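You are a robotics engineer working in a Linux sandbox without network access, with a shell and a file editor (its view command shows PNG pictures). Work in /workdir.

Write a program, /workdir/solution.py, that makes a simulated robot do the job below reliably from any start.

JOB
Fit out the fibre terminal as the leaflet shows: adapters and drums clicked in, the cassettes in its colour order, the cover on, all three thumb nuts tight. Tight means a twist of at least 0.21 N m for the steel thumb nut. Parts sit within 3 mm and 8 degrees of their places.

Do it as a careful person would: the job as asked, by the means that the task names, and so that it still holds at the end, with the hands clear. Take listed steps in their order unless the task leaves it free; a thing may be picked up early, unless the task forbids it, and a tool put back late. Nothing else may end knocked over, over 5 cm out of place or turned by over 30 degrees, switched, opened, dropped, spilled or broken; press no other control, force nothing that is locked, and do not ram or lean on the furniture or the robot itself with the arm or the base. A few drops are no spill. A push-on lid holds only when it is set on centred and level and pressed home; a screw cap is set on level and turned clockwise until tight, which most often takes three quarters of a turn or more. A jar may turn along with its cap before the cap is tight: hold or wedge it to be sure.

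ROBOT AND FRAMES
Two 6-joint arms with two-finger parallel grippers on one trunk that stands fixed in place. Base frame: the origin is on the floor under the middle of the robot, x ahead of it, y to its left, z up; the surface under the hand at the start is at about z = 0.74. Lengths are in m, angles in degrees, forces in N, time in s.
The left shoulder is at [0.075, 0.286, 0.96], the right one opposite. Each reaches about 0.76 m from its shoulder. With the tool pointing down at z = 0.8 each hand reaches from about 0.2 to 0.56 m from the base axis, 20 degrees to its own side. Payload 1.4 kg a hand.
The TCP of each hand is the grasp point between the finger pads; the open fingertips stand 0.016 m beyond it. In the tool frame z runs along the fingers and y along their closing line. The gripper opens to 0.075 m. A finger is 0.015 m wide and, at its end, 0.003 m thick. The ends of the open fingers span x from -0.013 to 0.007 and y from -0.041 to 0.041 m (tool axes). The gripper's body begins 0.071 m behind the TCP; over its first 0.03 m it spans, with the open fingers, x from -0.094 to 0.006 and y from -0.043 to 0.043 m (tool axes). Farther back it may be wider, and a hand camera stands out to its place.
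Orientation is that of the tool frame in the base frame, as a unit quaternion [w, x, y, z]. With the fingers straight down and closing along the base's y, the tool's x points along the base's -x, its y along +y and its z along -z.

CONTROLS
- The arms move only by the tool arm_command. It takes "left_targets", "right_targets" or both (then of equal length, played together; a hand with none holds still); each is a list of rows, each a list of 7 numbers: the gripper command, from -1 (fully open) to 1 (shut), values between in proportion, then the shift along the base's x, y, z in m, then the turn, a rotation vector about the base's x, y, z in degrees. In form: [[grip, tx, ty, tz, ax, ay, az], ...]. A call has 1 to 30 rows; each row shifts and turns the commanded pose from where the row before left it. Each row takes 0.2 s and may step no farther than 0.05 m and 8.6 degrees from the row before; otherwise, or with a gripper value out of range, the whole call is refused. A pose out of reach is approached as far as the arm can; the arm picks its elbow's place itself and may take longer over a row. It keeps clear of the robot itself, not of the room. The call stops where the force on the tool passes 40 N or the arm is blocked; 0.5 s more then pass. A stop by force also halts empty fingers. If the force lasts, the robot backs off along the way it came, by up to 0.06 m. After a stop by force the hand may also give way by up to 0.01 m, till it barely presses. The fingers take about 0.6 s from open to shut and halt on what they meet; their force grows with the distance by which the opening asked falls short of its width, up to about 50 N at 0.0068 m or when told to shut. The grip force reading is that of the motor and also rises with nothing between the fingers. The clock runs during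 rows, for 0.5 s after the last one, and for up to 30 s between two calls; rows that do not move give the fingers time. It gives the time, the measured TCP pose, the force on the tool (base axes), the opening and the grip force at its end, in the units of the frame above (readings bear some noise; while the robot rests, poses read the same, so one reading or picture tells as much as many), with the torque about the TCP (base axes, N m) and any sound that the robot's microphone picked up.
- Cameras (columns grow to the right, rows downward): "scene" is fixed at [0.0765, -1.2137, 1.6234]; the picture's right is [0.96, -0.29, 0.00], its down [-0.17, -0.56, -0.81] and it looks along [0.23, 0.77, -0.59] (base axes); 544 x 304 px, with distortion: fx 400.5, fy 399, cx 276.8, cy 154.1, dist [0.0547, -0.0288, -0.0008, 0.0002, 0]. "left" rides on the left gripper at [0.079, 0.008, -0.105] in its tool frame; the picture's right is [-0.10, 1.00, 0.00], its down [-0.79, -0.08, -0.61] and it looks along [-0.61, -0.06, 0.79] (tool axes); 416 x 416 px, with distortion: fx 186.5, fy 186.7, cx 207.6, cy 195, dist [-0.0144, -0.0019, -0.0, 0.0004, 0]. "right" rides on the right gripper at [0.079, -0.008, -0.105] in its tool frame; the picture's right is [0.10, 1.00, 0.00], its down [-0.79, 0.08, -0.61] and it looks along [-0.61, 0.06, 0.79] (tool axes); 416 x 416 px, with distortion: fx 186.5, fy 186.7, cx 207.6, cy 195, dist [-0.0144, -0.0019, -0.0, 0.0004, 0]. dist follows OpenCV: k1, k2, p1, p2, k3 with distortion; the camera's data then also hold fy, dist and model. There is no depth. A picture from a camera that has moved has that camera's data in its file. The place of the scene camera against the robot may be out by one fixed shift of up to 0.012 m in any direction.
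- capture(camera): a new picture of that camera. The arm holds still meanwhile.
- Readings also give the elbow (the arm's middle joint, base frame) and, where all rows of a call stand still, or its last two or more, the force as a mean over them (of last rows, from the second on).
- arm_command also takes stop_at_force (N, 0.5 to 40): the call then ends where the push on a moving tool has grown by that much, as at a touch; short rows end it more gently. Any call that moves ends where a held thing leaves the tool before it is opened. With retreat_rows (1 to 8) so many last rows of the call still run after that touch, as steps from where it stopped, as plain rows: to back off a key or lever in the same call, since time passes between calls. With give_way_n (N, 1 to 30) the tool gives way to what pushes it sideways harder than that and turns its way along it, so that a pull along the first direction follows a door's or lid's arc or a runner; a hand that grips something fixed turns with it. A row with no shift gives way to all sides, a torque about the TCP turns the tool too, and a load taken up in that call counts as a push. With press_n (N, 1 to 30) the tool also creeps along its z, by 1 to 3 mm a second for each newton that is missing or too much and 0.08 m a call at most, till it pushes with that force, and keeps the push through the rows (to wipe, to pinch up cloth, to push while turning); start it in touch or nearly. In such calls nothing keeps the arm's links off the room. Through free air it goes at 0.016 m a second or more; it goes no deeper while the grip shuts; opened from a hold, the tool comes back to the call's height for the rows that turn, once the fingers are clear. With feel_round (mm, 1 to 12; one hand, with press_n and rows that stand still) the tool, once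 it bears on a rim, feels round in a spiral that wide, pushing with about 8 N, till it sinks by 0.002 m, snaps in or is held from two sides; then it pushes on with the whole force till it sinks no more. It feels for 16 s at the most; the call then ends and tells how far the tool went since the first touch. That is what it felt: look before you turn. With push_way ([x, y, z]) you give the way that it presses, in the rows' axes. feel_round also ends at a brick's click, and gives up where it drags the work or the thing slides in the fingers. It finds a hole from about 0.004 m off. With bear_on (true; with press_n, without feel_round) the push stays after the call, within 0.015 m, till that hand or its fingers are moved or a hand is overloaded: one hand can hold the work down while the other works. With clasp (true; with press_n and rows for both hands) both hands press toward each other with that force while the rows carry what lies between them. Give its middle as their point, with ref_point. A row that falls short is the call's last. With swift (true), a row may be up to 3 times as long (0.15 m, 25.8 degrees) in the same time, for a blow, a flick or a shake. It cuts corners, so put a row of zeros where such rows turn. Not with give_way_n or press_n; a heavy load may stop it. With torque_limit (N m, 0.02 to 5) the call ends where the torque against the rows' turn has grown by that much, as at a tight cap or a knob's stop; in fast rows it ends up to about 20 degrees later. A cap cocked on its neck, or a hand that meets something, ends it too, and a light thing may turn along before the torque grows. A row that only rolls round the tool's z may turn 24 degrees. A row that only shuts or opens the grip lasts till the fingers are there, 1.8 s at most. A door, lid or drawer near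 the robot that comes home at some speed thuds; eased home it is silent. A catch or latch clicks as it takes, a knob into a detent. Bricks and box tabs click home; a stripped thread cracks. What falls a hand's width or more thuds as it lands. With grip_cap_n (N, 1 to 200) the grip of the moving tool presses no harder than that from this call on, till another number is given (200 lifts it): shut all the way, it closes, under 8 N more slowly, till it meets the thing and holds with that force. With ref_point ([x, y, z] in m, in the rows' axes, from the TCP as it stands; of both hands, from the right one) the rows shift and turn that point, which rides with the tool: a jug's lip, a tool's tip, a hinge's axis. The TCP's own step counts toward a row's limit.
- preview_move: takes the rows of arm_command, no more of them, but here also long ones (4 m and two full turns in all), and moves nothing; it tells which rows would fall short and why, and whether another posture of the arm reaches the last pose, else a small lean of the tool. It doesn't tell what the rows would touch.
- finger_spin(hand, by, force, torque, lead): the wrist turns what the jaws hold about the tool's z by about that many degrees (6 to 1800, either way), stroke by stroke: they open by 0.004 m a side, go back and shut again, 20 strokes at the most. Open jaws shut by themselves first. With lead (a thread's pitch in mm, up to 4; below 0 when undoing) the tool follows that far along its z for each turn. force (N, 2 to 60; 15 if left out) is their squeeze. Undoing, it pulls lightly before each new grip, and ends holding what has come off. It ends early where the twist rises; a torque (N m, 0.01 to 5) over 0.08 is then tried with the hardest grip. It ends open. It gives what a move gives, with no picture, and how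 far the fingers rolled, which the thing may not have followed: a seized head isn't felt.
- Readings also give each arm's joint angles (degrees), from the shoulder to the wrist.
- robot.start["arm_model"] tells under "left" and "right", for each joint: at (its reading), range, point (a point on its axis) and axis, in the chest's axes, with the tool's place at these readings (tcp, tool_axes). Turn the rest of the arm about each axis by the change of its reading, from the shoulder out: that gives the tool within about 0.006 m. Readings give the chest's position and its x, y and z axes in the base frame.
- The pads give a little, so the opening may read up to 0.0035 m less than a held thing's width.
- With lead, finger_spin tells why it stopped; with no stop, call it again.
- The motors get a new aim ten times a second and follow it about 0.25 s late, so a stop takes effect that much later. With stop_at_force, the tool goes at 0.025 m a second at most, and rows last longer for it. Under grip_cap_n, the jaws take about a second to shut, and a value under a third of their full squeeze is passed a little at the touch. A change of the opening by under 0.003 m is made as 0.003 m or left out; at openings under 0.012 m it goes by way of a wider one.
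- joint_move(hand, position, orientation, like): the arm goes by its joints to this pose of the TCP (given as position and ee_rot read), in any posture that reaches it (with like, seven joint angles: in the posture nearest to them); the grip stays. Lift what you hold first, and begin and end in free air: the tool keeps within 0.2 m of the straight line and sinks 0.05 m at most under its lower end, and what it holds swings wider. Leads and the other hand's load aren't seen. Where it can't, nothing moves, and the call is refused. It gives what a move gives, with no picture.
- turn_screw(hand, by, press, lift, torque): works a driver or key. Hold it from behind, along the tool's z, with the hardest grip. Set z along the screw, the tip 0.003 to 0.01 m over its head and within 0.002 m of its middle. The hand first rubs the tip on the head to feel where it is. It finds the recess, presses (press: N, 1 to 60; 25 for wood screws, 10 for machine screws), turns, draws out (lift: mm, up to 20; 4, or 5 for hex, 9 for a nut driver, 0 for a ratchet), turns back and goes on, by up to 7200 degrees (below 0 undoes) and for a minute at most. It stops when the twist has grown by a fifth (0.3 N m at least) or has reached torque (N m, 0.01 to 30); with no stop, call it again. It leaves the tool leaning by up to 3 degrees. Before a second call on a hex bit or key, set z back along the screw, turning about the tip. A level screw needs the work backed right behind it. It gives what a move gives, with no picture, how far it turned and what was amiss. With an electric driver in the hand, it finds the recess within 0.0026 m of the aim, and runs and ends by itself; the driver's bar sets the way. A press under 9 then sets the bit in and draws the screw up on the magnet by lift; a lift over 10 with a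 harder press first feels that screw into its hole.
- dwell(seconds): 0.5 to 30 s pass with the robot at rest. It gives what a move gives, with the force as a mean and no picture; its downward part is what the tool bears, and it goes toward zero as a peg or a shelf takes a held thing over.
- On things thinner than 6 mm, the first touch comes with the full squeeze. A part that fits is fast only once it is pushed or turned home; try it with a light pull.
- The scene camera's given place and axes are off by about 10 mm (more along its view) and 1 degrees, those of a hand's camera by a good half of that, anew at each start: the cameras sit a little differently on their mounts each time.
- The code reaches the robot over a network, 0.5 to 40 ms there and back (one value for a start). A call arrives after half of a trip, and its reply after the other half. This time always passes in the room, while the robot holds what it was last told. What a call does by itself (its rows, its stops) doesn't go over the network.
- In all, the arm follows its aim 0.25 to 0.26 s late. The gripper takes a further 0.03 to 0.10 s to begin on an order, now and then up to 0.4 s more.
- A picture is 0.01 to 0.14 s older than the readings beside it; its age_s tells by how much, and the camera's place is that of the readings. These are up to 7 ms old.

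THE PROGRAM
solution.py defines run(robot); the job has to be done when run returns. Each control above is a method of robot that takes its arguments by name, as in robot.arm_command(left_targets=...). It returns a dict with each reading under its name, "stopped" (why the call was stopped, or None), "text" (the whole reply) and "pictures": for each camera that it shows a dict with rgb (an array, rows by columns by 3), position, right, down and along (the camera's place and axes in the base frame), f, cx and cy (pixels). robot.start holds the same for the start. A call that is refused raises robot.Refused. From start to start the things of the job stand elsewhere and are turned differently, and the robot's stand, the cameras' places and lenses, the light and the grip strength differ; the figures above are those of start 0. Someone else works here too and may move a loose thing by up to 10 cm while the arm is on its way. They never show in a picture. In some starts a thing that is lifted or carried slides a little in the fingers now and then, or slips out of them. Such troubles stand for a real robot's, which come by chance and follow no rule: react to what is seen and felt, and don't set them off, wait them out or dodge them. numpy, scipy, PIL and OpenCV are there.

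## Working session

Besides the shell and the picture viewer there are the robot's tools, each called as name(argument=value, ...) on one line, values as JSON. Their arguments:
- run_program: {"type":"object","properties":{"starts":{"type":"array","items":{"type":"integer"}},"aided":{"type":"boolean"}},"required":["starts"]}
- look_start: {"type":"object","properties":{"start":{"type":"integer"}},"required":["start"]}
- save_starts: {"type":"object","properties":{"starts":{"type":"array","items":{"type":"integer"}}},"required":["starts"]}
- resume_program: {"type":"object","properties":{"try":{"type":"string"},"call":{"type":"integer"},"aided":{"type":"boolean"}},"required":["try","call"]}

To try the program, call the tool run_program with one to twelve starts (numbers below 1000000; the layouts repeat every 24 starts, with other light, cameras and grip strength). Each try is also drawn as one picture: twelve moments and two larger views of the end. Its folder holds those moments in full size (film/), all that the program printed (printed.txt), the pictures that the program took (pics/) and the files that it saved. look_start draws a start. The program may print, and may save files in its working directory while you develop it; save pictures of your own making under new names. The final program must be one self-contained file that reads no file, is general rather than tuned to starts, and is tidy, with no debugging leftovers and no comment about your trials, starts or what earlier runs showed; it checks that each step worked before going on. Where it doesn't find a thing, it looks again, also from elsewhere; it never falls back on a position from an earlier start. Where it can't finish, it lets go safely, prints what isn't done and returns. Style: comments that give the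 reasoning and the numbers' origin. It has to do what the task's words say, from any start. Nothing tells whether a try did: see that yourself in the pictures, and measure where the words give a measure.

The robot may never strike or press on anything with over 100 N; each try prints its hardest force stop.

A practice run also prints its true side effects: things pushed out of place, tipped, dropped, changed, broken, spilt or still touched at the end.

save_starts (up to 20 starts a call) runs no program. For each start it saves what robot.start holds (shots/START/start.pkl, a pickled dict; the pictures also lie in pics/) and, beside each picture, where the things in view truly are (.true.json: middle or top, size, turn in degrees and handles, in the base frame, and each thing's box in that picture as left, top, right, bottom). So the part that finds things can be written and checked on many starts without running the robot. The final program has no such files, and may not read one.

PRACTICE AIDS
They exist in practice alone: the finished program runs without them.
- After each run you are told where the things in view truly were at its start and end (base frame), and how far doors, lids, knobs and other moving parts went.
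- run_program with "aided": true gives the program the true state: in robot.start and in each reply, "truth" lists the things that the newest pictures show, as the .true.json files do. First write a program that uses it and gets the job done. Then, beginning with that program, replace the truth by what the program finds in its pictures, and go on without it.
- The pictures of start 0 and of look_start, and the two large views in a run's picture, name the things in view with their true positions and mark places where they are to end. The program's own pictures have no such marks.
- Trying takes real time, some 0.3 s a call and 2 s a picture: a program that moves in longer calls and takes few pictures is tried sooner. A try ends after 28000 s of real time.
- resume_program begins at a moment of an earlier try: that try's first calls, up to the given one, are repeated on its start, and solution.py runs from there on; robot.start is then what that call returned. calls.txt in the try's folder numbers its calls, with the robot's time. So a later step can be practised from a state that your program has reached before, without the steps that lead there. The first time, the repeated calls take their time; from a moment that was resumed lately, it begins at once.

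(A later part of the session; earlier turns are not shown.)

```bash
cd /workdir; wc -l src/*; cat build
```

```text
   193 src/a_base.py
   113 src/b_shapes.py
   269 src/c_parts.py
   507 src/d_vision.py
   249 src/e_arm.py
   458 src/f_bench.py
   606 src/g_hands.py
   654 src/h_plan.py
  3049 total
#!/bin/bash
# dev/lib.py: all parts with the debug lines; final.py: without them
cd /workdir; (echo "import sys; sys.path.insert(0,'/workdir/dev'); from devtools import DEV"; cat src/[a-z]_*.py) > dev/lib.py
cat src/[a-z]_*.py | grep -v '#dbg' > final.py
```

```bash
cd /workdir; cat src/h_plan.py
```

```text
# ---------------------------------------------------------------- planning
#
# Ways to do a thing are compared by cost. One unit is about what ten degrees of
# tilt, 10 mm less leeway or 1.5 mm less room add to the risk.

STAGING, CLEARING = 5.0, 6.0  # costs of putting a part down on the way, and of moving another aside
SPARE = 7  # leeway that fitting needs: the two arms see a place up to so many mm apart


def effort(arm, hold, tools, spare=0.0):
    """Cost of these tool poses for the arm alone; infinite with less than spare leeway."""
    leeway = arm.access(tools) - spare
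    cost = abs(hold.tilt - 8) / 10 + 1.5 * hold.rough + np.maximum(20 - leeway, 0) / 10
    return np.where(leeway > 0, cost, np.inf)


def crowding(room):
    return np.where(room > 0, 0.7 * np.maximum(4 - room, 0), np.inf)


def over_stroke(costs):
    """A nut needs strokes of 60 degrees about a heading, and is sooner done with 120."""
    def worst(steps):
        return np.max([np.roll(costs, i, -1) for i in range(-steps, steps + 1)], 0)

    return np.minimum(worst(2) + 1.5, worst(4))


def pinches(thing, mount):
    """Holds on a fallen part, each with a cost. All have the jaws nearly square to two of its faces.

    The part is let go at another tilt, which turns it towards upright; from there it has
    to right itself, or be taken again. The less it leans and the less it falls, the better;
    well beyond a right angle it only falls back on its head.
    """
    kind, R = thing.kind, thing.lie[:3, :3]
    body = (kind.skin[0] - kind.middle) @ R.T
    centre = apply(thing.lie, kind.middle)[2]
    floor = thing.ground - thing.pose[2, 3]
    tilts = np.arange(-63, 50, 7)
    turns = pointing(0, tilts * DEG)
    tips = (FINGERTIPS @ turns.transpose(0, 2, 1))[..., 2].min(1)
    hand = hand_points(WIDEST, mount)
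    hand = hand[hand[:, 2] < 0]
    least = tips - ((hand @ turns.transpose(0, 2, 1))[..., 2] - 4 - 0.04 * np.linalg.norm(hand - TIP[:3, 3], axis=1)).min(1)
    for heading in range(0, 360, 10):
        across = rot(2, heading * DEG)[:, 1]
        faces = abs(across @ R)
        skew = np.arccos(min(max(np.hypot(*faces[:2]), faces[2]) if kind.round else faces.max(), 1)) / DEG
        width = np.ptp(body @ across) + 1
        if skew > 22 or width > 64:
            continue
        for tilt, depth in itertools.product((-24, -12, 0, 12, 24, 36, 46), (7, 1)):
            hold = Hold(width, max(centre - depth, floor + 0.5), tilt, [heading])
            hold.slack = np.clip(width - 6, 4, 11)
            part = inverse(hold.poses[0]) @ thing.lie
            lean = np.arccos(np.clip(turns[:, 2] @ part[:3, 2], -1, 1)) / DEG
            hang = np.maximum(tips - (apply(part, kind.skin[0]) @ turns[:, 2].T).min(0), 0)
            costs = lean / 12 + 5 * (lean > 106) + np.maximum(least - hang, 0) / 12 + abs(tilts - 8) / 40
            i = costs.argmin()
            hold.release = Hold(width, max(least[i], hang[i]) + 2, tilts[i], kind.holds[0].headings / DEG)
            yield hold, costs[i] + skew / 8 + (depth < 5)


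class Job(Handling):
    """Decides, again after every action, what brings the leaflet's next step nearer."""

    def __init__(self, robot):
        super().__init__(robot)
        self.steps = leaflet_steps()
        self.fitters = {}  # kinds that only these arms can get hold of
        self.errand = None  # a part that the housing has made way for, and the housing as it stood
        self.refusal = robot.Refused
        self.leniency = defaultdict(int)  # degrees of tilt beyond a kind's steepest, where nothing else helps
        self.misfits = defaultdict(int)  # failed fittings by seat, arm and hold, where the housing now stands
        self.searches = 0
        self.unrest, self.chance = 0, np.random.default_rng(0)

    def varied(self, costs):
        """After setbacks the costs get a random share, so that the same attempt is not repeated."""
        return costs + 0.8 * min(self.unrest, 4) * self.chance.random(np.shape(costs))

    def open_steps(self):
        steps = [[seat for seat in step if not seat.fast] for step in self.steps]
        return [step for step in steps if step]

    # ---- grips

    def rated(self, arm, tools, opening, costs, own=None, ignored=()):
        """These costs with those of the hand's surroundings, and the loose things in its way."""
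        costs, good, blockers = costs.copy(), np.flatnonzero(np.isfinite(costs)), defaultdict(list)
        movable = [thing for thing in self.loose if thing is not own and thing not in ignored]
        room = self.clearance(arm, tools[good], opening, self.obstacles(*movable, *ignored), own)
        good, room = good[room > 0], room[room > 0]
        costs[np.setdiff1d(np.arange(len(costs)), good)] = np.inf
        for thing in movable:
            if len(good) and apart(tools[good], thing.pose).min() < thing.kind.radius + 150:
                free = self.clearance(arm, tools[good], opening, [thing], own)
                room = np.where(free > 0, np.minimum(room, free), room)
                for i in good[free <= 0]:
                    blockers[i].append(thing)
                    costs[i] += CLEARING
        costs[good] += crowding(room)
        return costs, blockers

    def grips(self, holds, pose, gape, own=None, spare=0.0, strokes=False, ignored=()):
        """The best grip for each arm and hold on a part at this pose, the cheapest first."""
        found = []
        for arm, hold in itertools.product(self.arms, holds):
            tools = pose @ hold.poses
            costs = effort(arm, hold, tools, spare)
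            costs, blockers = self.rated(arm, tools, min(hold.width + gape, WIDEST), costs, own, ignored)
            costs = over_stroke(costs) if strokes else costs
            costs = self.varied(costs + abs(backward(arm.shoulder, tools)[0][:, 5]) / (120 * DEG))
            i = costs.argmin()
            if np.isfinite(costs[i]):
                found.append(Grip(costs[i], arm, hold, hold.headings[i], blockers[i]))
        return sorted(found, key=lambda grip: grip.cost)

    def picks(self, thing):
        if not thing.fallen:
            return self.grips(thing.kind.holds, thing.pose, GAPE, thing)
        costs = dict(pinches(thing, self.arms[0].mount))
        picks = [grip._replace(cost=grip.cost / 2 + costs[grip.hold]) for grip in self.grips(costs, thing.pose, GAPE, thing)]
        return sorted(picks, key=lambda grip: grip.cost)[:4]

    def fitting_holds(self, kind):
        return [hold for hold in kind.holds if not hold.rough and hold.tilt <= kind.steepest + self.leniency[kind]]

    def fits(self, seat):
        fits = self.grips(self.fitting_holds(seat.kind), self.place_of(seat, 0), RELEASE,
                          spare=SPARE, strokes=seat.kind is NUT, ignored=[seat.thing])
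        tried = [(fit, self.misfits[seat, fit.arm, fit.hold]) for fit in fits]
        return sorted((fit._replace(cost=fit.cost + 2.5 * n) for fit, n in tried if n < 3), key=lambda fit: fit.cost)

    # ---- moving parts about

    def free_spots(self, thing, keep_clear=()):
        """Poses on the table with room for a part, and a cost for being tight or far."""
        kind = thing.kind
        yaws = [0] if kind.round else np.arange(0, 180, 22.5) * DEG
        spots = flat(*mesh(np.arange(self.table[0][0] + 30, 640, 25), span(620, 25), yaws))
        spots = spots[self.on_table(kind, spots) > (-20 if kind is COVER else 15)]
        for old in thing.former + [thing.pose] * (not thing.held):
            spots = spots[(apart(spots, old) > 30) | (abs(wrapped(yaw_of(spots) - yaw_of(old), np.pi)) * (not kind.round) > 15 * DEG)]
        room = np.full(len(spots), 80.0)
        for other in self.obstacles(thing) + list(keep_clear):
            room = np.minimum(room, other.gap(kind, spots))
            spots, room = spots[room > 14], room[room > 14]
        return spots, self.varied(np.maximum(45 - room, 0) / 12 + apart(spots, thing.pose) / 400)

    def best_spot(self, thing, picks, fits, keep_clear=()):
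        """The cheapest (cost, pick, pose) to put a part down so that one of the fits can follow, or
        at least so that their arm can fetch it. Without fits, either arm should be able to."""
        spots, base = self.free_spots(thing, keep_clear)
        own = [fit.arm for fit in fits] or self.arms
        nexts = [(fit.arm, fit.hold, fit.cost) for fit in fits]
        nexts += [(arm, hold, 2 * STAGING * bool(fits)) for arm in set(own) for hold in thing.kind.holds[1:len(TILTS)]]
        efforts, checked = {}, {}

        def hoped(arm, hold):
            if (arm, hold) not in efforts:
                efforts[arm, hold] = effort(arm, hold, spots[:, None] @ hold.poses, spare=8)
            return efforts[arm, hold].min(1)

        def actual(arm, hold, i):
            if (arm, hold, i) not in checked:
                tools, opening = spots[i] @ hold.poses, hold.width + GAPE + 4
                costs, blockers = self.rated(arm, tools, opening, efforts[arm, hold][i], thing, [thing])
                costs[list(blockers)] = np.inf
                checked[arm, hold, i] = costs.min(), hold.headings[costs.argmin()]
            return checked[arm, hold, i]

        # Reach alone gives a least cost for all at once; the room for the hand is checked from the best on.
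        firsts = np.array([pick.cost + base + hoped(pick.arm, pick.hold.release) for pick in picks])
        seconds = np.array([extra + hoped(arm, hold) for arm, hold, extra in nexts])
        best = (np.inf, None, None)
        for _ in range(600 if len(spots) else 0):
            totals = firsts.min(0) + seconds.min(0)
            i = totals.argmin()
            if totals[i] >= best[0] - 0.3:
                break
            a, b = firsts[:, i].argmin(), seconds[:, i].argmin()
            cost, heading = actual(picks[a].arm, picks[a].hold.release, i)
            firsts[a, i] = picks[a].cost + base[i] + cost
            seconds[b, i] = nexts[b][2] + actual(*nexts[b][:2], i)[0]
            if firsts[a, i] + seconds[b, i] < best[0]:
                best = (firsts[a, i] + seconds[b, i], picks[a], spots[i] @ flat(0, 0, heading))
        return best

    def best_rake(self, thing):
        """The cheapest (cost, arm, tool, shift, blockers) to draw a part towards an arm."""
        kind, options = thing.kind, []
        # A tall part rolls over rather than slides, so it is only raked when it is far off.
        far = min(apart(thing.pose, frame(arm.shoulder)) for arm in self.arms) > 560
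        for arm in self.arms if far or not kind.tall else ():
            home = (arm.shoulder - thing.pose[:3, 3]) * [1, 1, 0]
            heading, distance = np.arctan2(-home[1], -home[0]), np.linalg.norm(home)
            points = apply(thing.pose, kind.handles)
            point = points[np.argmax(points @ home)]
            # A small part tips least if the fingers come over its far edge, and draw it straight.
            yaw, tilt, roll, over = mesh(heading + span(20, 20) * DEG, np.arange(10, 67, 8) * DEG,
                                         span(84, 28) * DEG, (0, 0.5, 1) if kind.small else [0])
            tools = frame(R=pointing(yaw, tilt, roll)) @ inverse(TIP)
            tools = moved(tools, point - np.outer(over, home / distance * kind.half.min()) - np.outer(tip_height(tools), UP))
            awkward = tilt / DEG / 15 + 3 * kind.small * (1 - over)
            for turn, length in itertools.product(span(20 if kind.small else 60, 20) * DEG, (45, 90, 135)):
                shift = rot(2, turn) @ home * length / distance
                gain = min(distance - np.linalg.norm(home - shift), distance - 480)
                swept = self.trail(thing, point, shift)
                hit = [t for t in self.obstacles(thing) if t.gap(kind, swept).min() < min(8, t.gap(kind, swept[:1])[0] - 2)]
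                edge = self.on_table(kind, swept)
                if gain < 15 or not set(hit) <= set(self.loose) or edge.min() < min(10, edge[0] - 4):
                    continue
                leeway = np.minimum(arm.leeway(tools), arm.leeway(moved(tools, shift)))
                costs = np.where(leeway > 0, awkward + np.maximum(15 - leeway, 0) / 8, np.inf)
                costs[np.argsort(costs)[24:]] = np.inf
                blockers = defaultdict(list)
                for share in (0, 0.5, 1):
                    costs, more = self.rated(arm, raised(moved(tools, share * shift), 4), SHUT, costs, ignored=[thing])
                    for i, things in more.items():
                        blockers[i] += things
                i = costs.argmin()
                cost = costs[i] + CLEARING * len(hit) + max(40 - edge[-1], 0) / 10 - gain / 25
                options.append((self.varied(cost), arm, tools[i], shift, hit + blockers[i]))
        return min(options, key=lambda option: option[0], default=(np.inf,) * 5)

    @staticmethod
    def trail(thing, point, shift):
        """Poses of a part that is drawn by a point: it trails behind like a cart."""
        poses, count = [thing.pose], int(np.linalg.norm(shift) / 9)
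        for _ in range(count):
            lever = (point - poses[-1][:3, 3]) * [1, 1, 0]
            turn = np.cross(lever, shift / count)[2] / (lever @ lever + 0.6 * thing.kind.radius ** 2)
            poses.append(frame(point + shift / count) @ flat(0, 0, turn) @ frame(-point) @ poses[-1])
            point = point + shift / count
        return np.array(poses)

    def transfer(self, thing, fits=(), keep_clear=(), waiting=()):
        """One action towards having the part at a better place. Those waiting for that
        are not moved for it in turn."""
        waiting = [thing, *waiting]
        picks = [pick for pick in self.picks(thing) if not set(waiting) & set(pick.blockers)]
        cost, pick, spot = self.best_spot(thing, picks, fits, keep_clear) if picks else (np.inf, None, None)
        if pick and not pick.blockers:
            DEV('PLAN stage', thing.kind.name, pick.arm.name, pick.hold.tilt, DEV.xyw(thing.pose), '->', DEV.xyw(spot), cost)  #dbg
            thing.former.append(thing.pose)
            self.errand = self.errand if self.errand and self.errand[0].kind is not thing.kind else None
            self.take(thing, pick)
            return self.put(pick.arm, spot)
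        if picks and not pick and fits and not {pick.arm for pick in picks} & {fit.arm for fit in fits}:
            # There is no room to pass it over, so the housing comes to an arm that can take it.
            self.fitters[thing.kind] = {pick.arm for pick in picks}
            return self.relocate()
        if thing.base:  # the housing is brought to where a capsule could be fitted at that place
            thing.former.append(thing.pose)
            if len(thing.former) > 2:
                self.disbelieve(thing, "cannot be got hold of")
            if thing.base is not self.housing:  # it comes along with the cover, and is sought anew
                self.forget(thing)
                return self.transfer(thing.base)
            x, y, _ = (inverse(self.housing.pose) @ thing.pose)[:3, 3]
< truncated lines 265-367 >
...    self.search(kind)
        self.housing.former.append(self.housing.pose)
        self.misfits.clear()
        poses, lengths, before = self.housing_paths()
        node = self.choose_place(poses, lengths, away_from, steps or self.open_steps())
        path = [node]
        while before[path[0]] >= 0:
            path.insert(0, before[path[0]])
        path = poses[path]
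        lane = [Thing(HOUSING, pose) for pose in path[::2]] + [Thing(HOUSING, path[-1])]
        for _ in range(16):
            path = path[misplaced(path, self.housing.pose).argmin():]
            ahead = np.array([self.housing.pose, *path[min(1, len(path) - 1):]])
            self.find_lost()
            hit = [t for t in self.loose if t.gap(HOUSING, ahead).min() < min(14, t.gap(HOUSING, ahead[:1])[0] - 2)]
            if not hit:
                grip, count = self.best_slide(ahead)
                hit = grip.blockers
            if hit:
                self.transfer(hit[0], keep_clear=lane, waiting=[self.housing])
            else:
                DEV('PLAN slide', grip.arm.name, grip.hold.tilt, count, len(ahead))  #dbg
                self.slide(grip, ahead[:count])
                if count == len(ahead):
                    return

    def best_slide(self, path):
        """The grip on the housing that serves best along the path, and for how many of its poses."""
        options = []
        for arm, hold in itertools.product(self.arms, BY_HANDLE if self.covered else HOUSING.holds):
            for heading, pose in zip(hold.headings, hold.poses):
                tools = path @ pose
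                inside = [t for t in self.obstacles() if t.seat or self.housing in (t, t.base)]
                room = self.clearance(arm, tools[:1], hold.width + 20, inside)
                costs = effort(arm, hold, tools, spare=8) + crowding(room)
                count = int(np.isfinite(costs).cumprod().sum())
                if count > 1:
                    costs, blockers = self.rated(arm, tools[:count], hold.width + 20, costs[:count], ignored=inside)
                    count = int(np.isfinite(costs).cumprod().sum())
                    count = min([i for i in blockers if i > 1] + [count])
                if count > 1:
                    # A pull or push through the middle turns the housing least against the pads.
                    way = (path[count - 1] - path[0])[:2, 3]
                    lever = (tools[0] - path[0])[:2, 3]
                    skew = abs(lever[0] * way[1] - lever[1] * way[0]) / (np.linalg.norm(way) + 40)
                    cost = self.varied(costs[:count].mean() + skew / 50 + 8 * (1 - count / len(path)))
                    options.append((Grip(cost, arm, hold, heading, blockers[0] + blockers[1]), count))
        if not options:
            raise Trouble("the housing cannot be held")
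        return min(options, key=lambda option: option[0].cost)

    # ---- missing parts

    def find_lost(self):
        if self.housing_in_doubt:
            self.seek_housing(self.nearest_arm(self.housing.pose[:3, 3]))
            self.housing_in_doubt = False
        if self.lost:
            thing, self.lost, known = self.lost, None, len(self.things)
            self.look_for(thing.kind, thing.pose[:3, 3] * [1, 1, 0])
            if len(self.things) == known:  # unknown, it might be run into
                self.search(thing.kind)

    def look_for(self, kind, place):
        """Look round a place for a part, standing or else fallen."""
        arm, shots, known = self.nearest_arm(place), [], sum(t.kind is kind for t in self.things)
        for turn in (0, 60, -60):
            shots.append(self.look_at(arm, place, 245, turn))
            self.take_stock(shots[-1:])
            if sum(t.kind is kind for t in self.things) > known:
                return self.tumbled.discard(kind)
        if kind is COVER or any(self.holds_nut(seat, shots) for seat in self.open_steps()[0] if seat.kind is kind is NUT):
            return
        pose = self.hunt(kind, place, shots)
        if pose is not None:
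            self.enter(kind, pose)

    def holds_nut(self, seat, shots):
        """Whether a missing nut has stayed on this stud, where its colour does not give it away.
        Up to 0.6 of its edges are found on a bare stud, too."""
        if seat.thing:
            return False
        self.things.append(Thing(NUT, seat.pose))
        self.assign(seat, self.things[-1])
        if np.mean(sorted((self.seen_seated(shot, seat, 15) or [0])[0] for shot in shots)[1:]) < 0.63:
            self.forget(seat.thing)
        else:
            self.tumbled.discard(NUT)
        return bool(seat.thing)

    def enter(self, kind, pose):
        """Take note of a part that has been found after a fall. It may have fallen onto its seat."""
        thing, middle = Thing(kind, levelled(pose)), apply(pose, kind.middle)
        thing.proven = True
        self.things.append(thing)
        self.tumbled.discard(kind)
        upright = pose[2, 2] > np.cos(15 * DEG)
        for seat in self.open_steps()[0]:
            x, y, z = apply(inverse(self.place_of(seat, 0)), middle) - kind.middle
            square = kind.round or abs(wrapped(yaw_of(pose) - yaw_of(self.housing.pose), np.pi)) < 8 * DEG
            if seat.kind is kind and not seat.thing and upright and square and np.hypot(x, y) < 3.5 and z < seat.depth + 4:
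                return self.assign(seat, thing)
        thing.base = next((base for base in self.bases if base.kind.beyond(base.pose, middle) < 0), None)
        if thing.base or not upright:
            thing.pose = flat(*middle[:2], yaw_of(pose), apply(pose, kind.skin[0])[:, 2].max() - kind.height)
            thing.lie = inverse(thing.pose) @ pose

    def search(self, kind):
        """Look over the whole table for a part, and closer where something odd shows.
        After each third search in vain the housing is moved, as it may hide a small part."""
        shots, known = self.survey(), len(self.things)
        self.take_stock(shots)
        if len(self.things) == known and kind is not COVER:
            for point in self.suspects(self.clues(shots, kind), np.r_[np.mean(self.table, 0), 0], 640, 4):
                if len(self.things) == known:
                    self.look_for(kind, point * [1, 1, 0])
        if len(self.things) == known:
            self.searches += 1
            if self.searches % 3 == 0 and kind.small:
                self.mirages = []
                rear = apply(self.housing.pose, HOUSING.corners)[:, 0].max()
                self.relocate(away_from=[Thing(NUT, flat(rear, self.housing.pose[1, 3]))])
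            raise Trouble(f"the {kind.name} is not to be seen")

    # ---- the job

    def advance(self, seats):
        """One action for these seats, which may be fitted in any order."""
        self.find_lost()
        for thing in self.things:
            if thing.fallen:
                return self.transfer(thing)
        for seat in seats:
            if seat.thing:
                return self.secure(seat)
        if self.errand:
            wanted, place = self.errand
            near = [t for t in self.loose if t.kind is wanted.kind and apart(t.pose, wanted.pose) < 200]
            if near:
                return self.transfer(min(near, key=lambda t: apart(t.pose, wanted.pose)), keep_clear=[place])
            self.errand = None
        if seats[0].kind is COVER:  # once it is on, the housing is twice as high and hard to move
            if NUT in self.missing:
                return self.search(NUT)
            margin = [Thing(HOUSING, moved(self.housing.pose, 35 * way)) for way in circle(4)]
            for thing in (thing for thing in self.loose if thing.kind is NUT):
                if self.housing.gap(NUT, thing.pose[None])[0] < 35 or not self.picks(thing):
                    return self.transfer(thing, keep_clear=margin)
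        options, stray = [], []
        picks = {thing: self.picks(thing) for thing in self.loose if any(seat.kind is thing.kind for seat in seats)}
        if not picks:
            return self.search(seats[0].kind)
        for order, seat in enumerate(seats):
            fits = self.fits(seat)
            if seat.kind is COVER and not all(self.fits(nut) for nut in self.steps[-1]):
                continue
            for thing in picks:
                if thing.kind is seat.kind and fits:
                    stray.append((not picks[thing], fits[0].cost, thing, fits))
                    options += [(pick.cost + fit.cost + 0.3 * order, thing, pick, seat, fit, fits)
                                for pick, fit in itertools.product(picks[thing], fits)
                                if pick.arm is fit.arm and pick.hold is fit.hold]
        if not stray:
            return self.relocate()
        if not options:
            return self.transfer(*min(stray, key=lambda option: option[:2])[2:])
        cost, thing, pick, seat, fit, fits = min(options, key=lambda option: option[0])
        if cost > 7 and self.best_spot(thing, picks[thing], fits)[0] + STAGING < cost:
            return self.transfer(thing, fits)
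        blockers = pick.blockers + fit.blockers
        if set(blockers) - {thing}:
            return self.transfer((set(blockers) - {thing}).pop(), keep_clear=[self.housing, thing], waiting=[thing])
        DEV('PLAN fit', seat.name, pick.arm.name, pick.hold.tilt, pick.cost, fit.cost)  #dbg
        self.take(thing, pick)
        self.misfits[seat, fit.arm, fit.hold] += 1
        (self.start_thread if seat.kind is NUT else self.fit)(seat, fit)
        self.misfits.clear()

    def secure(self, seat):
        """Press home a part that is on its seat but has not clicked or is not right down."""
        if seat.kind is NUT:
            fits = [fit for fit in self.fits(seat) if not fit.blockers]
            if not fits:
                return self.relocate()
            self.misfits[seat, fits[0].arm, fits[0].hold] += 1
            self.screw(seat, fits[0])
            return self.misfits.clear()
        options = []
        for arm in self.arms:
            yaw, tilt = mesh(np.arange(0, 360, 15) * DEG, np.array([0, 8, 16, 24]) * DEG)
            tools = frame(R=pointing(yaw, tilt)) @ inverse(TIP)
            tools = seat.pose @ moved(tools, seat.kind.button - np.outer(tip_height(tools), UP))
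            world = self.housing.pose @ tools
            costs = np.where(arm.leeway(world) > 0, tilt / DEG / 10 + np.maximum(20 - arm.leeway(world), 0) / 10, np.inf)
            costs = self.varied(self.rated(arm, raised(world, 3), SHUT, costs, ignored=[seat.thing])[0])
            options.append((costs.min(), arm, tools[costs.argmin()]))
        cost, arm, tool = min(options, key=lambda option: option[0])
        if not np.isfinite(cost):
            return self.relocate()
        seat.tries += 1
        clicked = self.poke(seat, arm, tool)
        # A part that is right down and has borne the hardest push twice cannot click any more.
        seat.fast = seat.fast and (clicked or seat.tries > 1)

    def recover(self):
        """Put down whatever is held. What is caught stays where it is, or it would lift the housing."""
        for arm in (arm for arm in self.arms if not arm.thing and arm.asked == SHUT):
            arm.jaws(arm.opening + GAPE)  # they may have caught something
        for arm in (arm for arm in self.arms if arm.thing):
            if arm.opening < arm.hold.width - 7:
                self.dropped(arm)
            thing, seat, self.engaged = arm.thing, self.engaged, None
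            if arm.load[2, 3] < OVER_POSTS - 10:
                start = arm.goal = arm.tool
                with contextlib.suppress(Stopped):
                    arm.line(raised(start, 17))
                DEV('test lift', arm.tool[2, 3] - start[2, 3])  #dbg
                if arm.tool[2, 3] - start[2, 3] < 7:
                    arm.line(start)
                    self.let_go(arm, seat)
                    return None if seat else self.lose_sight(thing, tumbled=True)
            spot = self.best_spot(thing, [Grip(0, arm, arm.hold, 0, [])], ())[2]
            self.put(arm, self.taken_from if spot is None else spot)

    def get_bearings(self):
        """Map the table and all that is loose on it, with a second round if something is missing or doubtful."""
        if self.table:
            self.seek_housing(self.nearest_arm(self.housing.pose[:3, 3]))
        else:
            self.calibrate()
        shots = self.survey()
        standing = [thing for thing in self.loose if not thing.fallen]
        self.things = [thing for thing in self.things if thing not in standing]
        self.map_table(shots)
        self.take_stock(shots, least=0.35)
        if self.missing:
            self.take_stock(shots + self.survey())
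        # A big part that has not shown this time is still likeliest to be where it was.
        self.things += [thing for thing in standing if not thing.kind.small and thing.kind in self.missing]

    def attempt(self, action):
        """Whether the action went through without a setback."""
        try:
            action()
            return True
        except (Trouble, self.refusal) as trouble:
            print("Setback:", trouble)
            DEV('TROUBLE', trouble)  #dbg
            self.unrest += 1
            return False
        except Exception:  #dbg
            DEV.crash()  #dbg
            self.unrest += 1  #dbg

    def work(self):
        """Go on till all is done, or till 30 actions or 25 minutes have brought no part home.
        One part takes some 2 minutes, and 10 if the housing has to be moved for it."""
        if not any(self.attempt(self.get_bearings) for _ in range(3)):
            return
        idle, done, since = 0, 0, self.time
        while self.open_steps() and idle < 30 and self.time < since + 25 * 60:
            if self.attempt(self.recover):
                # When nothing has worked for long, the map itself may be wrong.
                stale = idle in (12, 22) and self.unrest > 8
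                self.attempt(self.get_bearings if stale else lambda: self.advance(self.open_steps()[0]))
            count = sum(seat.fast for step in self.steps for seat in step)
            idle, self.unrest = idle + 1, self.unrest + 0.5 * (idle > 6)
            if count > done:
                idle, done, since, self.unrest, self.housing.former = 0, count, self.time, 0, []

    def finish(self):
        """Leave nothing in the hands, and both of them clear of the work."""
        any(self.attempt(self.recover) for _ in range(3))
        for arm in self.arms:
            any(self.attempt(lambda: self.park(arm)) for _ in range(2))


def run(robot):
    robot = DEV.watch(robot)  #dbg
    job = Job(robot)
    DEV.job(job)  #dbg
    try:
        job.work()
    finally:
        job.finish()
    left = [seat.name for step in job.open_steps() for seat in step]
    print("Not done: " + ", ".join(left) if left else "The terminal is fitted out.")
    DEV.save()  #dbg
```

```bash
cd /workdir; sed -n 255,372p src/h_plan.py
```

```text
            self.fitters[thing.kind] = {pick.arm for pick in picks}
            return self.relocate()
        if thing.base:  # the housing is brought to where a capsule could be fitted at that place
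            thing.former.append(thing.pose)
            if len(thing.former) > 2:
                self.disbelieve(thing, "cannot be got hold of")
            if thing.base is not self.housing:  # it comes along with the cover, and is sought anew
                self.forget(thing)
                return self.transfer(thing.base)
            x, y, _ = (inverse(self.housing.pose) @ thing.pose)[:3, 3]
            return self.relocate(steps=[[Seat("fallen part", CAPSULE, x, y, RIM, RIM)]])
        cost, arm, tool, shift, blockers = self.best_rake(thing)
        if np.isfinite(cost) and not blockers and (thing.fallen or thing.pose[2, 3] < 2):
            DEV('PLAN rake', thing.kind.name, arm.name, DEV.xyw(thing.pose), shift, DEV.xyw(tool)[4], cost)  #dbg
            return self.rake(thing, arm, tool, shift)
        blockers = pick.blockers if pick else [t for t in blockers if t not in waiting] if np.isfinite(cost) else []
        if blockers:
            way = [Thing(thing.kind, moved(thing.pose, share * (0 if pick else shift))) for share in (0, 0.5, 1)]
            return self.transfer(blockers[0], (), [*keep_clear, *way], waiting)
        home = (min(SHOULDERS.values(), key=lambda s: abs(s[1] - thing.pose[1, 3])) - thing.pose[:3, 3]) * [1, 1, 0]
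        way = [Thing(thing.kind, moved(thing.pose, home * length / np.linalg.norm(home))) for length in (0, 60, 120, 180)]
        if min(t.gap(HOUSING, self.housing.pose[None])[0] for t in way) > 70:
            # A big part is no mirage, but a small one that waits for it may be.
            self.disbelieve(max(waiting, key=lambda t: t.kind.small), "is out of reach")
        self.errand = (thing, Thing(HOUSING, self.housing.pose))
        self.relocate(away_from=way)

    # ---- moving the housing

    def seat_costs(self, seat, poses):
        """Cost of fitting a seat with the housing at each pose, with leeway to spare."""
        seats = list(itertools.chain(*self.steps))
        seats = seats[:seats.index(seat)] if seat in seats else []
        around_it = [Thing(HOUSING, np.eye(4))] + [Thing(other.kind, other.pose) for other in seats]
        best = np.full(len(poses), np.inf)
        for arm, hold in itertools.product(self.fitters.get(seat.kind, self.arms), self.fitting_holds(seat.kind)):
            tools = seat.pose @ hold.poses
            crowded = crowding(self.clearance(arm, tools, hold.width + RELEASE, around_it) - 0.3)
            # A part on the other arm's side has to be passed over, which for the cover takes much room.
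            if all(t.pose[1, 3] * arm.side < -130 for t in self.loose if t.kind is seat.kind):
                crowded += STAGING * (3 if seat.kind is COVER else 0.7)
            near = np.flatnonzero(apart(poses @ seat.pose, frame(arm.shoulder)) < 540 + 3.5 * hold.tilt)
            for part in np.array_split(near, len(near) // 500 + 1):
                costs = np.full((len(part), len(tools)), np.inf)
                usable = np.isfinite(crowded)
                costs[:, usable] = effort(arm, hold, poses[part, None] @ tools[usable], 2 * SPARE) + crowded[usable]
                best[part] = np.minimum(best[part], (over_stroke(costs) if seat.kind is NUT else costs).min(1))
        return best

    def housing_paths(self):
        """Cheapest ways (mm) to slide the housing to the poses of a grid about its own."""
        x, y, yaw = *self.housing.pose[:2, 3], yaw_of(self.housing.pose)
        xs, ys, yaws = x + span(200, 16), y + span(340, 20), yaw + np.arange(36) * 10 * DEG
        poses = flat(*np.meshgrid(xs, ys, yaws, indexing="ij"))
        toll = np.where(self.on_table(HOUSING, poses) > -15, 1.0, np.inf)
        for thing in self.fixtures + self.loose:
            now = thing.gap(HOUSING, self.housing.pose[None])[0]
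            # The footprint repeats after half a turn.
            room = np.stack([thing.gap(HOUSING, row[:, :18].reshape(-1, 4, 4)).reshape(-1, 18) for row in poses])
            room = np.tile(room, 2)
            fixed = thing in self.fixtures
            price = np.inf if fixed else 25 if thing.kind is COVER else 6  # of moving it out of the way
            risk = np.maximum(30 - room, 0) / 30 + fixed * (np.maximum(20 - room, 0) / 4) ** 2
            toll += np.where(room < min(8 if fixed else 18, now - 1), price, risk)
        index = np.arange(toll.size).reshape(toll.shape)
        padded = np.pad(np.pad(index, ((1, 1), (1, 1), (0, 0)), "edge"), ((0, 0), (0, 0), (1, 1)), "wrap")
        links = []
        for i, j, k in itertools.product(range(3), repeat=3):
            to = padded[i:i + len(xs), j:j + len(ys), k:k + len(yaws)]
            cost = (1 + np.linalg.norm(np.multiply([i - 1, j - 1, k - 1], [16, 20, 26]))) * toll.ravel()[to]
            good = np.isfinite(cost + toll) & (to != index)
            links.append(np.c_[cost[good], index[good], to[good]])
        cost, a, b = np.vstack(links).T
        start = index[len(xs) // 2, len(ys) // 2, 0]
        lengths, before = csgraph.dijkstra(csr_matrix((cost, (a, b)), (toll.size,) * 2), indices=start, return_predecessors=True)
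        return poses.reshape(-1, 4, 4), lengths, before

    def choose_place(self, poses, lengths, away_from, steps):
        """The pose for the housing that serves the most of the steps to come, soonest."""
        nodes = np.argsort(lengths)[:np.isfinite(lengths).sum()]
        nodes = np.r_[nodes[:6000], nodes[6000::5]]
        if away_from:
            room = np.min([thing.gap(HOUSING, poses[nodes]) for thing in away_from], 0)
            nodes = nodes[room > np.clip(room[0] + 40, 30, 75)]
        for old in self.housing.former:
            nodes = nodes[misplaced(poses[nodes], old) > 18]
        if len(steps) > 1 and steps[-2][0].kind is COVER:  # with the cover on, the walls cannot be held
            steps = steps[:-2] + [steps[-2] + steps[-1]]
        scores, alive = self.varied(lengths[nodes] / 80), np.arange(len(nodes))
        for n, step in enumerate(steps):
            if not len(alive):
                break
            costs = np.array([self.seat_costs(seat, poses[nodes[alive]]) for seat in step])
            served = np.isfinite(costs).all(0)
            if n == 0 and not away_from:
                in_part = np.isfinite(costs).any(0) & (step[0].kind is not COVER)
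                scores[alive] += np.where(served, 0, np.where(in_part, 10, np.inf))
            alive = alive[served]
            scores[alive] += costs[:, served].mean(0) / 4 - 2
        scores[alive] -= 4
        if not np.isfinite(scores).any():
            self.fitters.clear()
            for kind in {seat.kind for seat in steps[0] if not away_from}:
                self.leniency[kind] += 7
            raise Trouble("there is no better place for the housing")
        DEV('PLAN place', DEV.xyw(self.housing.pose), '->', DEV.xyw(poses[nodes[scores.argmin()]]), lengths[nodes[scores.argmin()]], 'all' * (scores.argmin() in alive), len(nodes))  #dbg
        return nodes[scores.argmin()]

    def relocate(self, away_from=None, steps=None):
        """Slide the housing to a better place, clearing the way and changing grips as needed."""
        for kind in self.missing:
            if not kind.small:  # unknown, it might be pushed off the table
                self.search(kind)
        self.housing.former.append(self.housing.pose)
        self.misfits.clear()
        poses, lengths, before = self.housing_paths()
        node = self.choose_place(poses, lengths, away_from, steps or self.open_steps())
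        path = [node]
```

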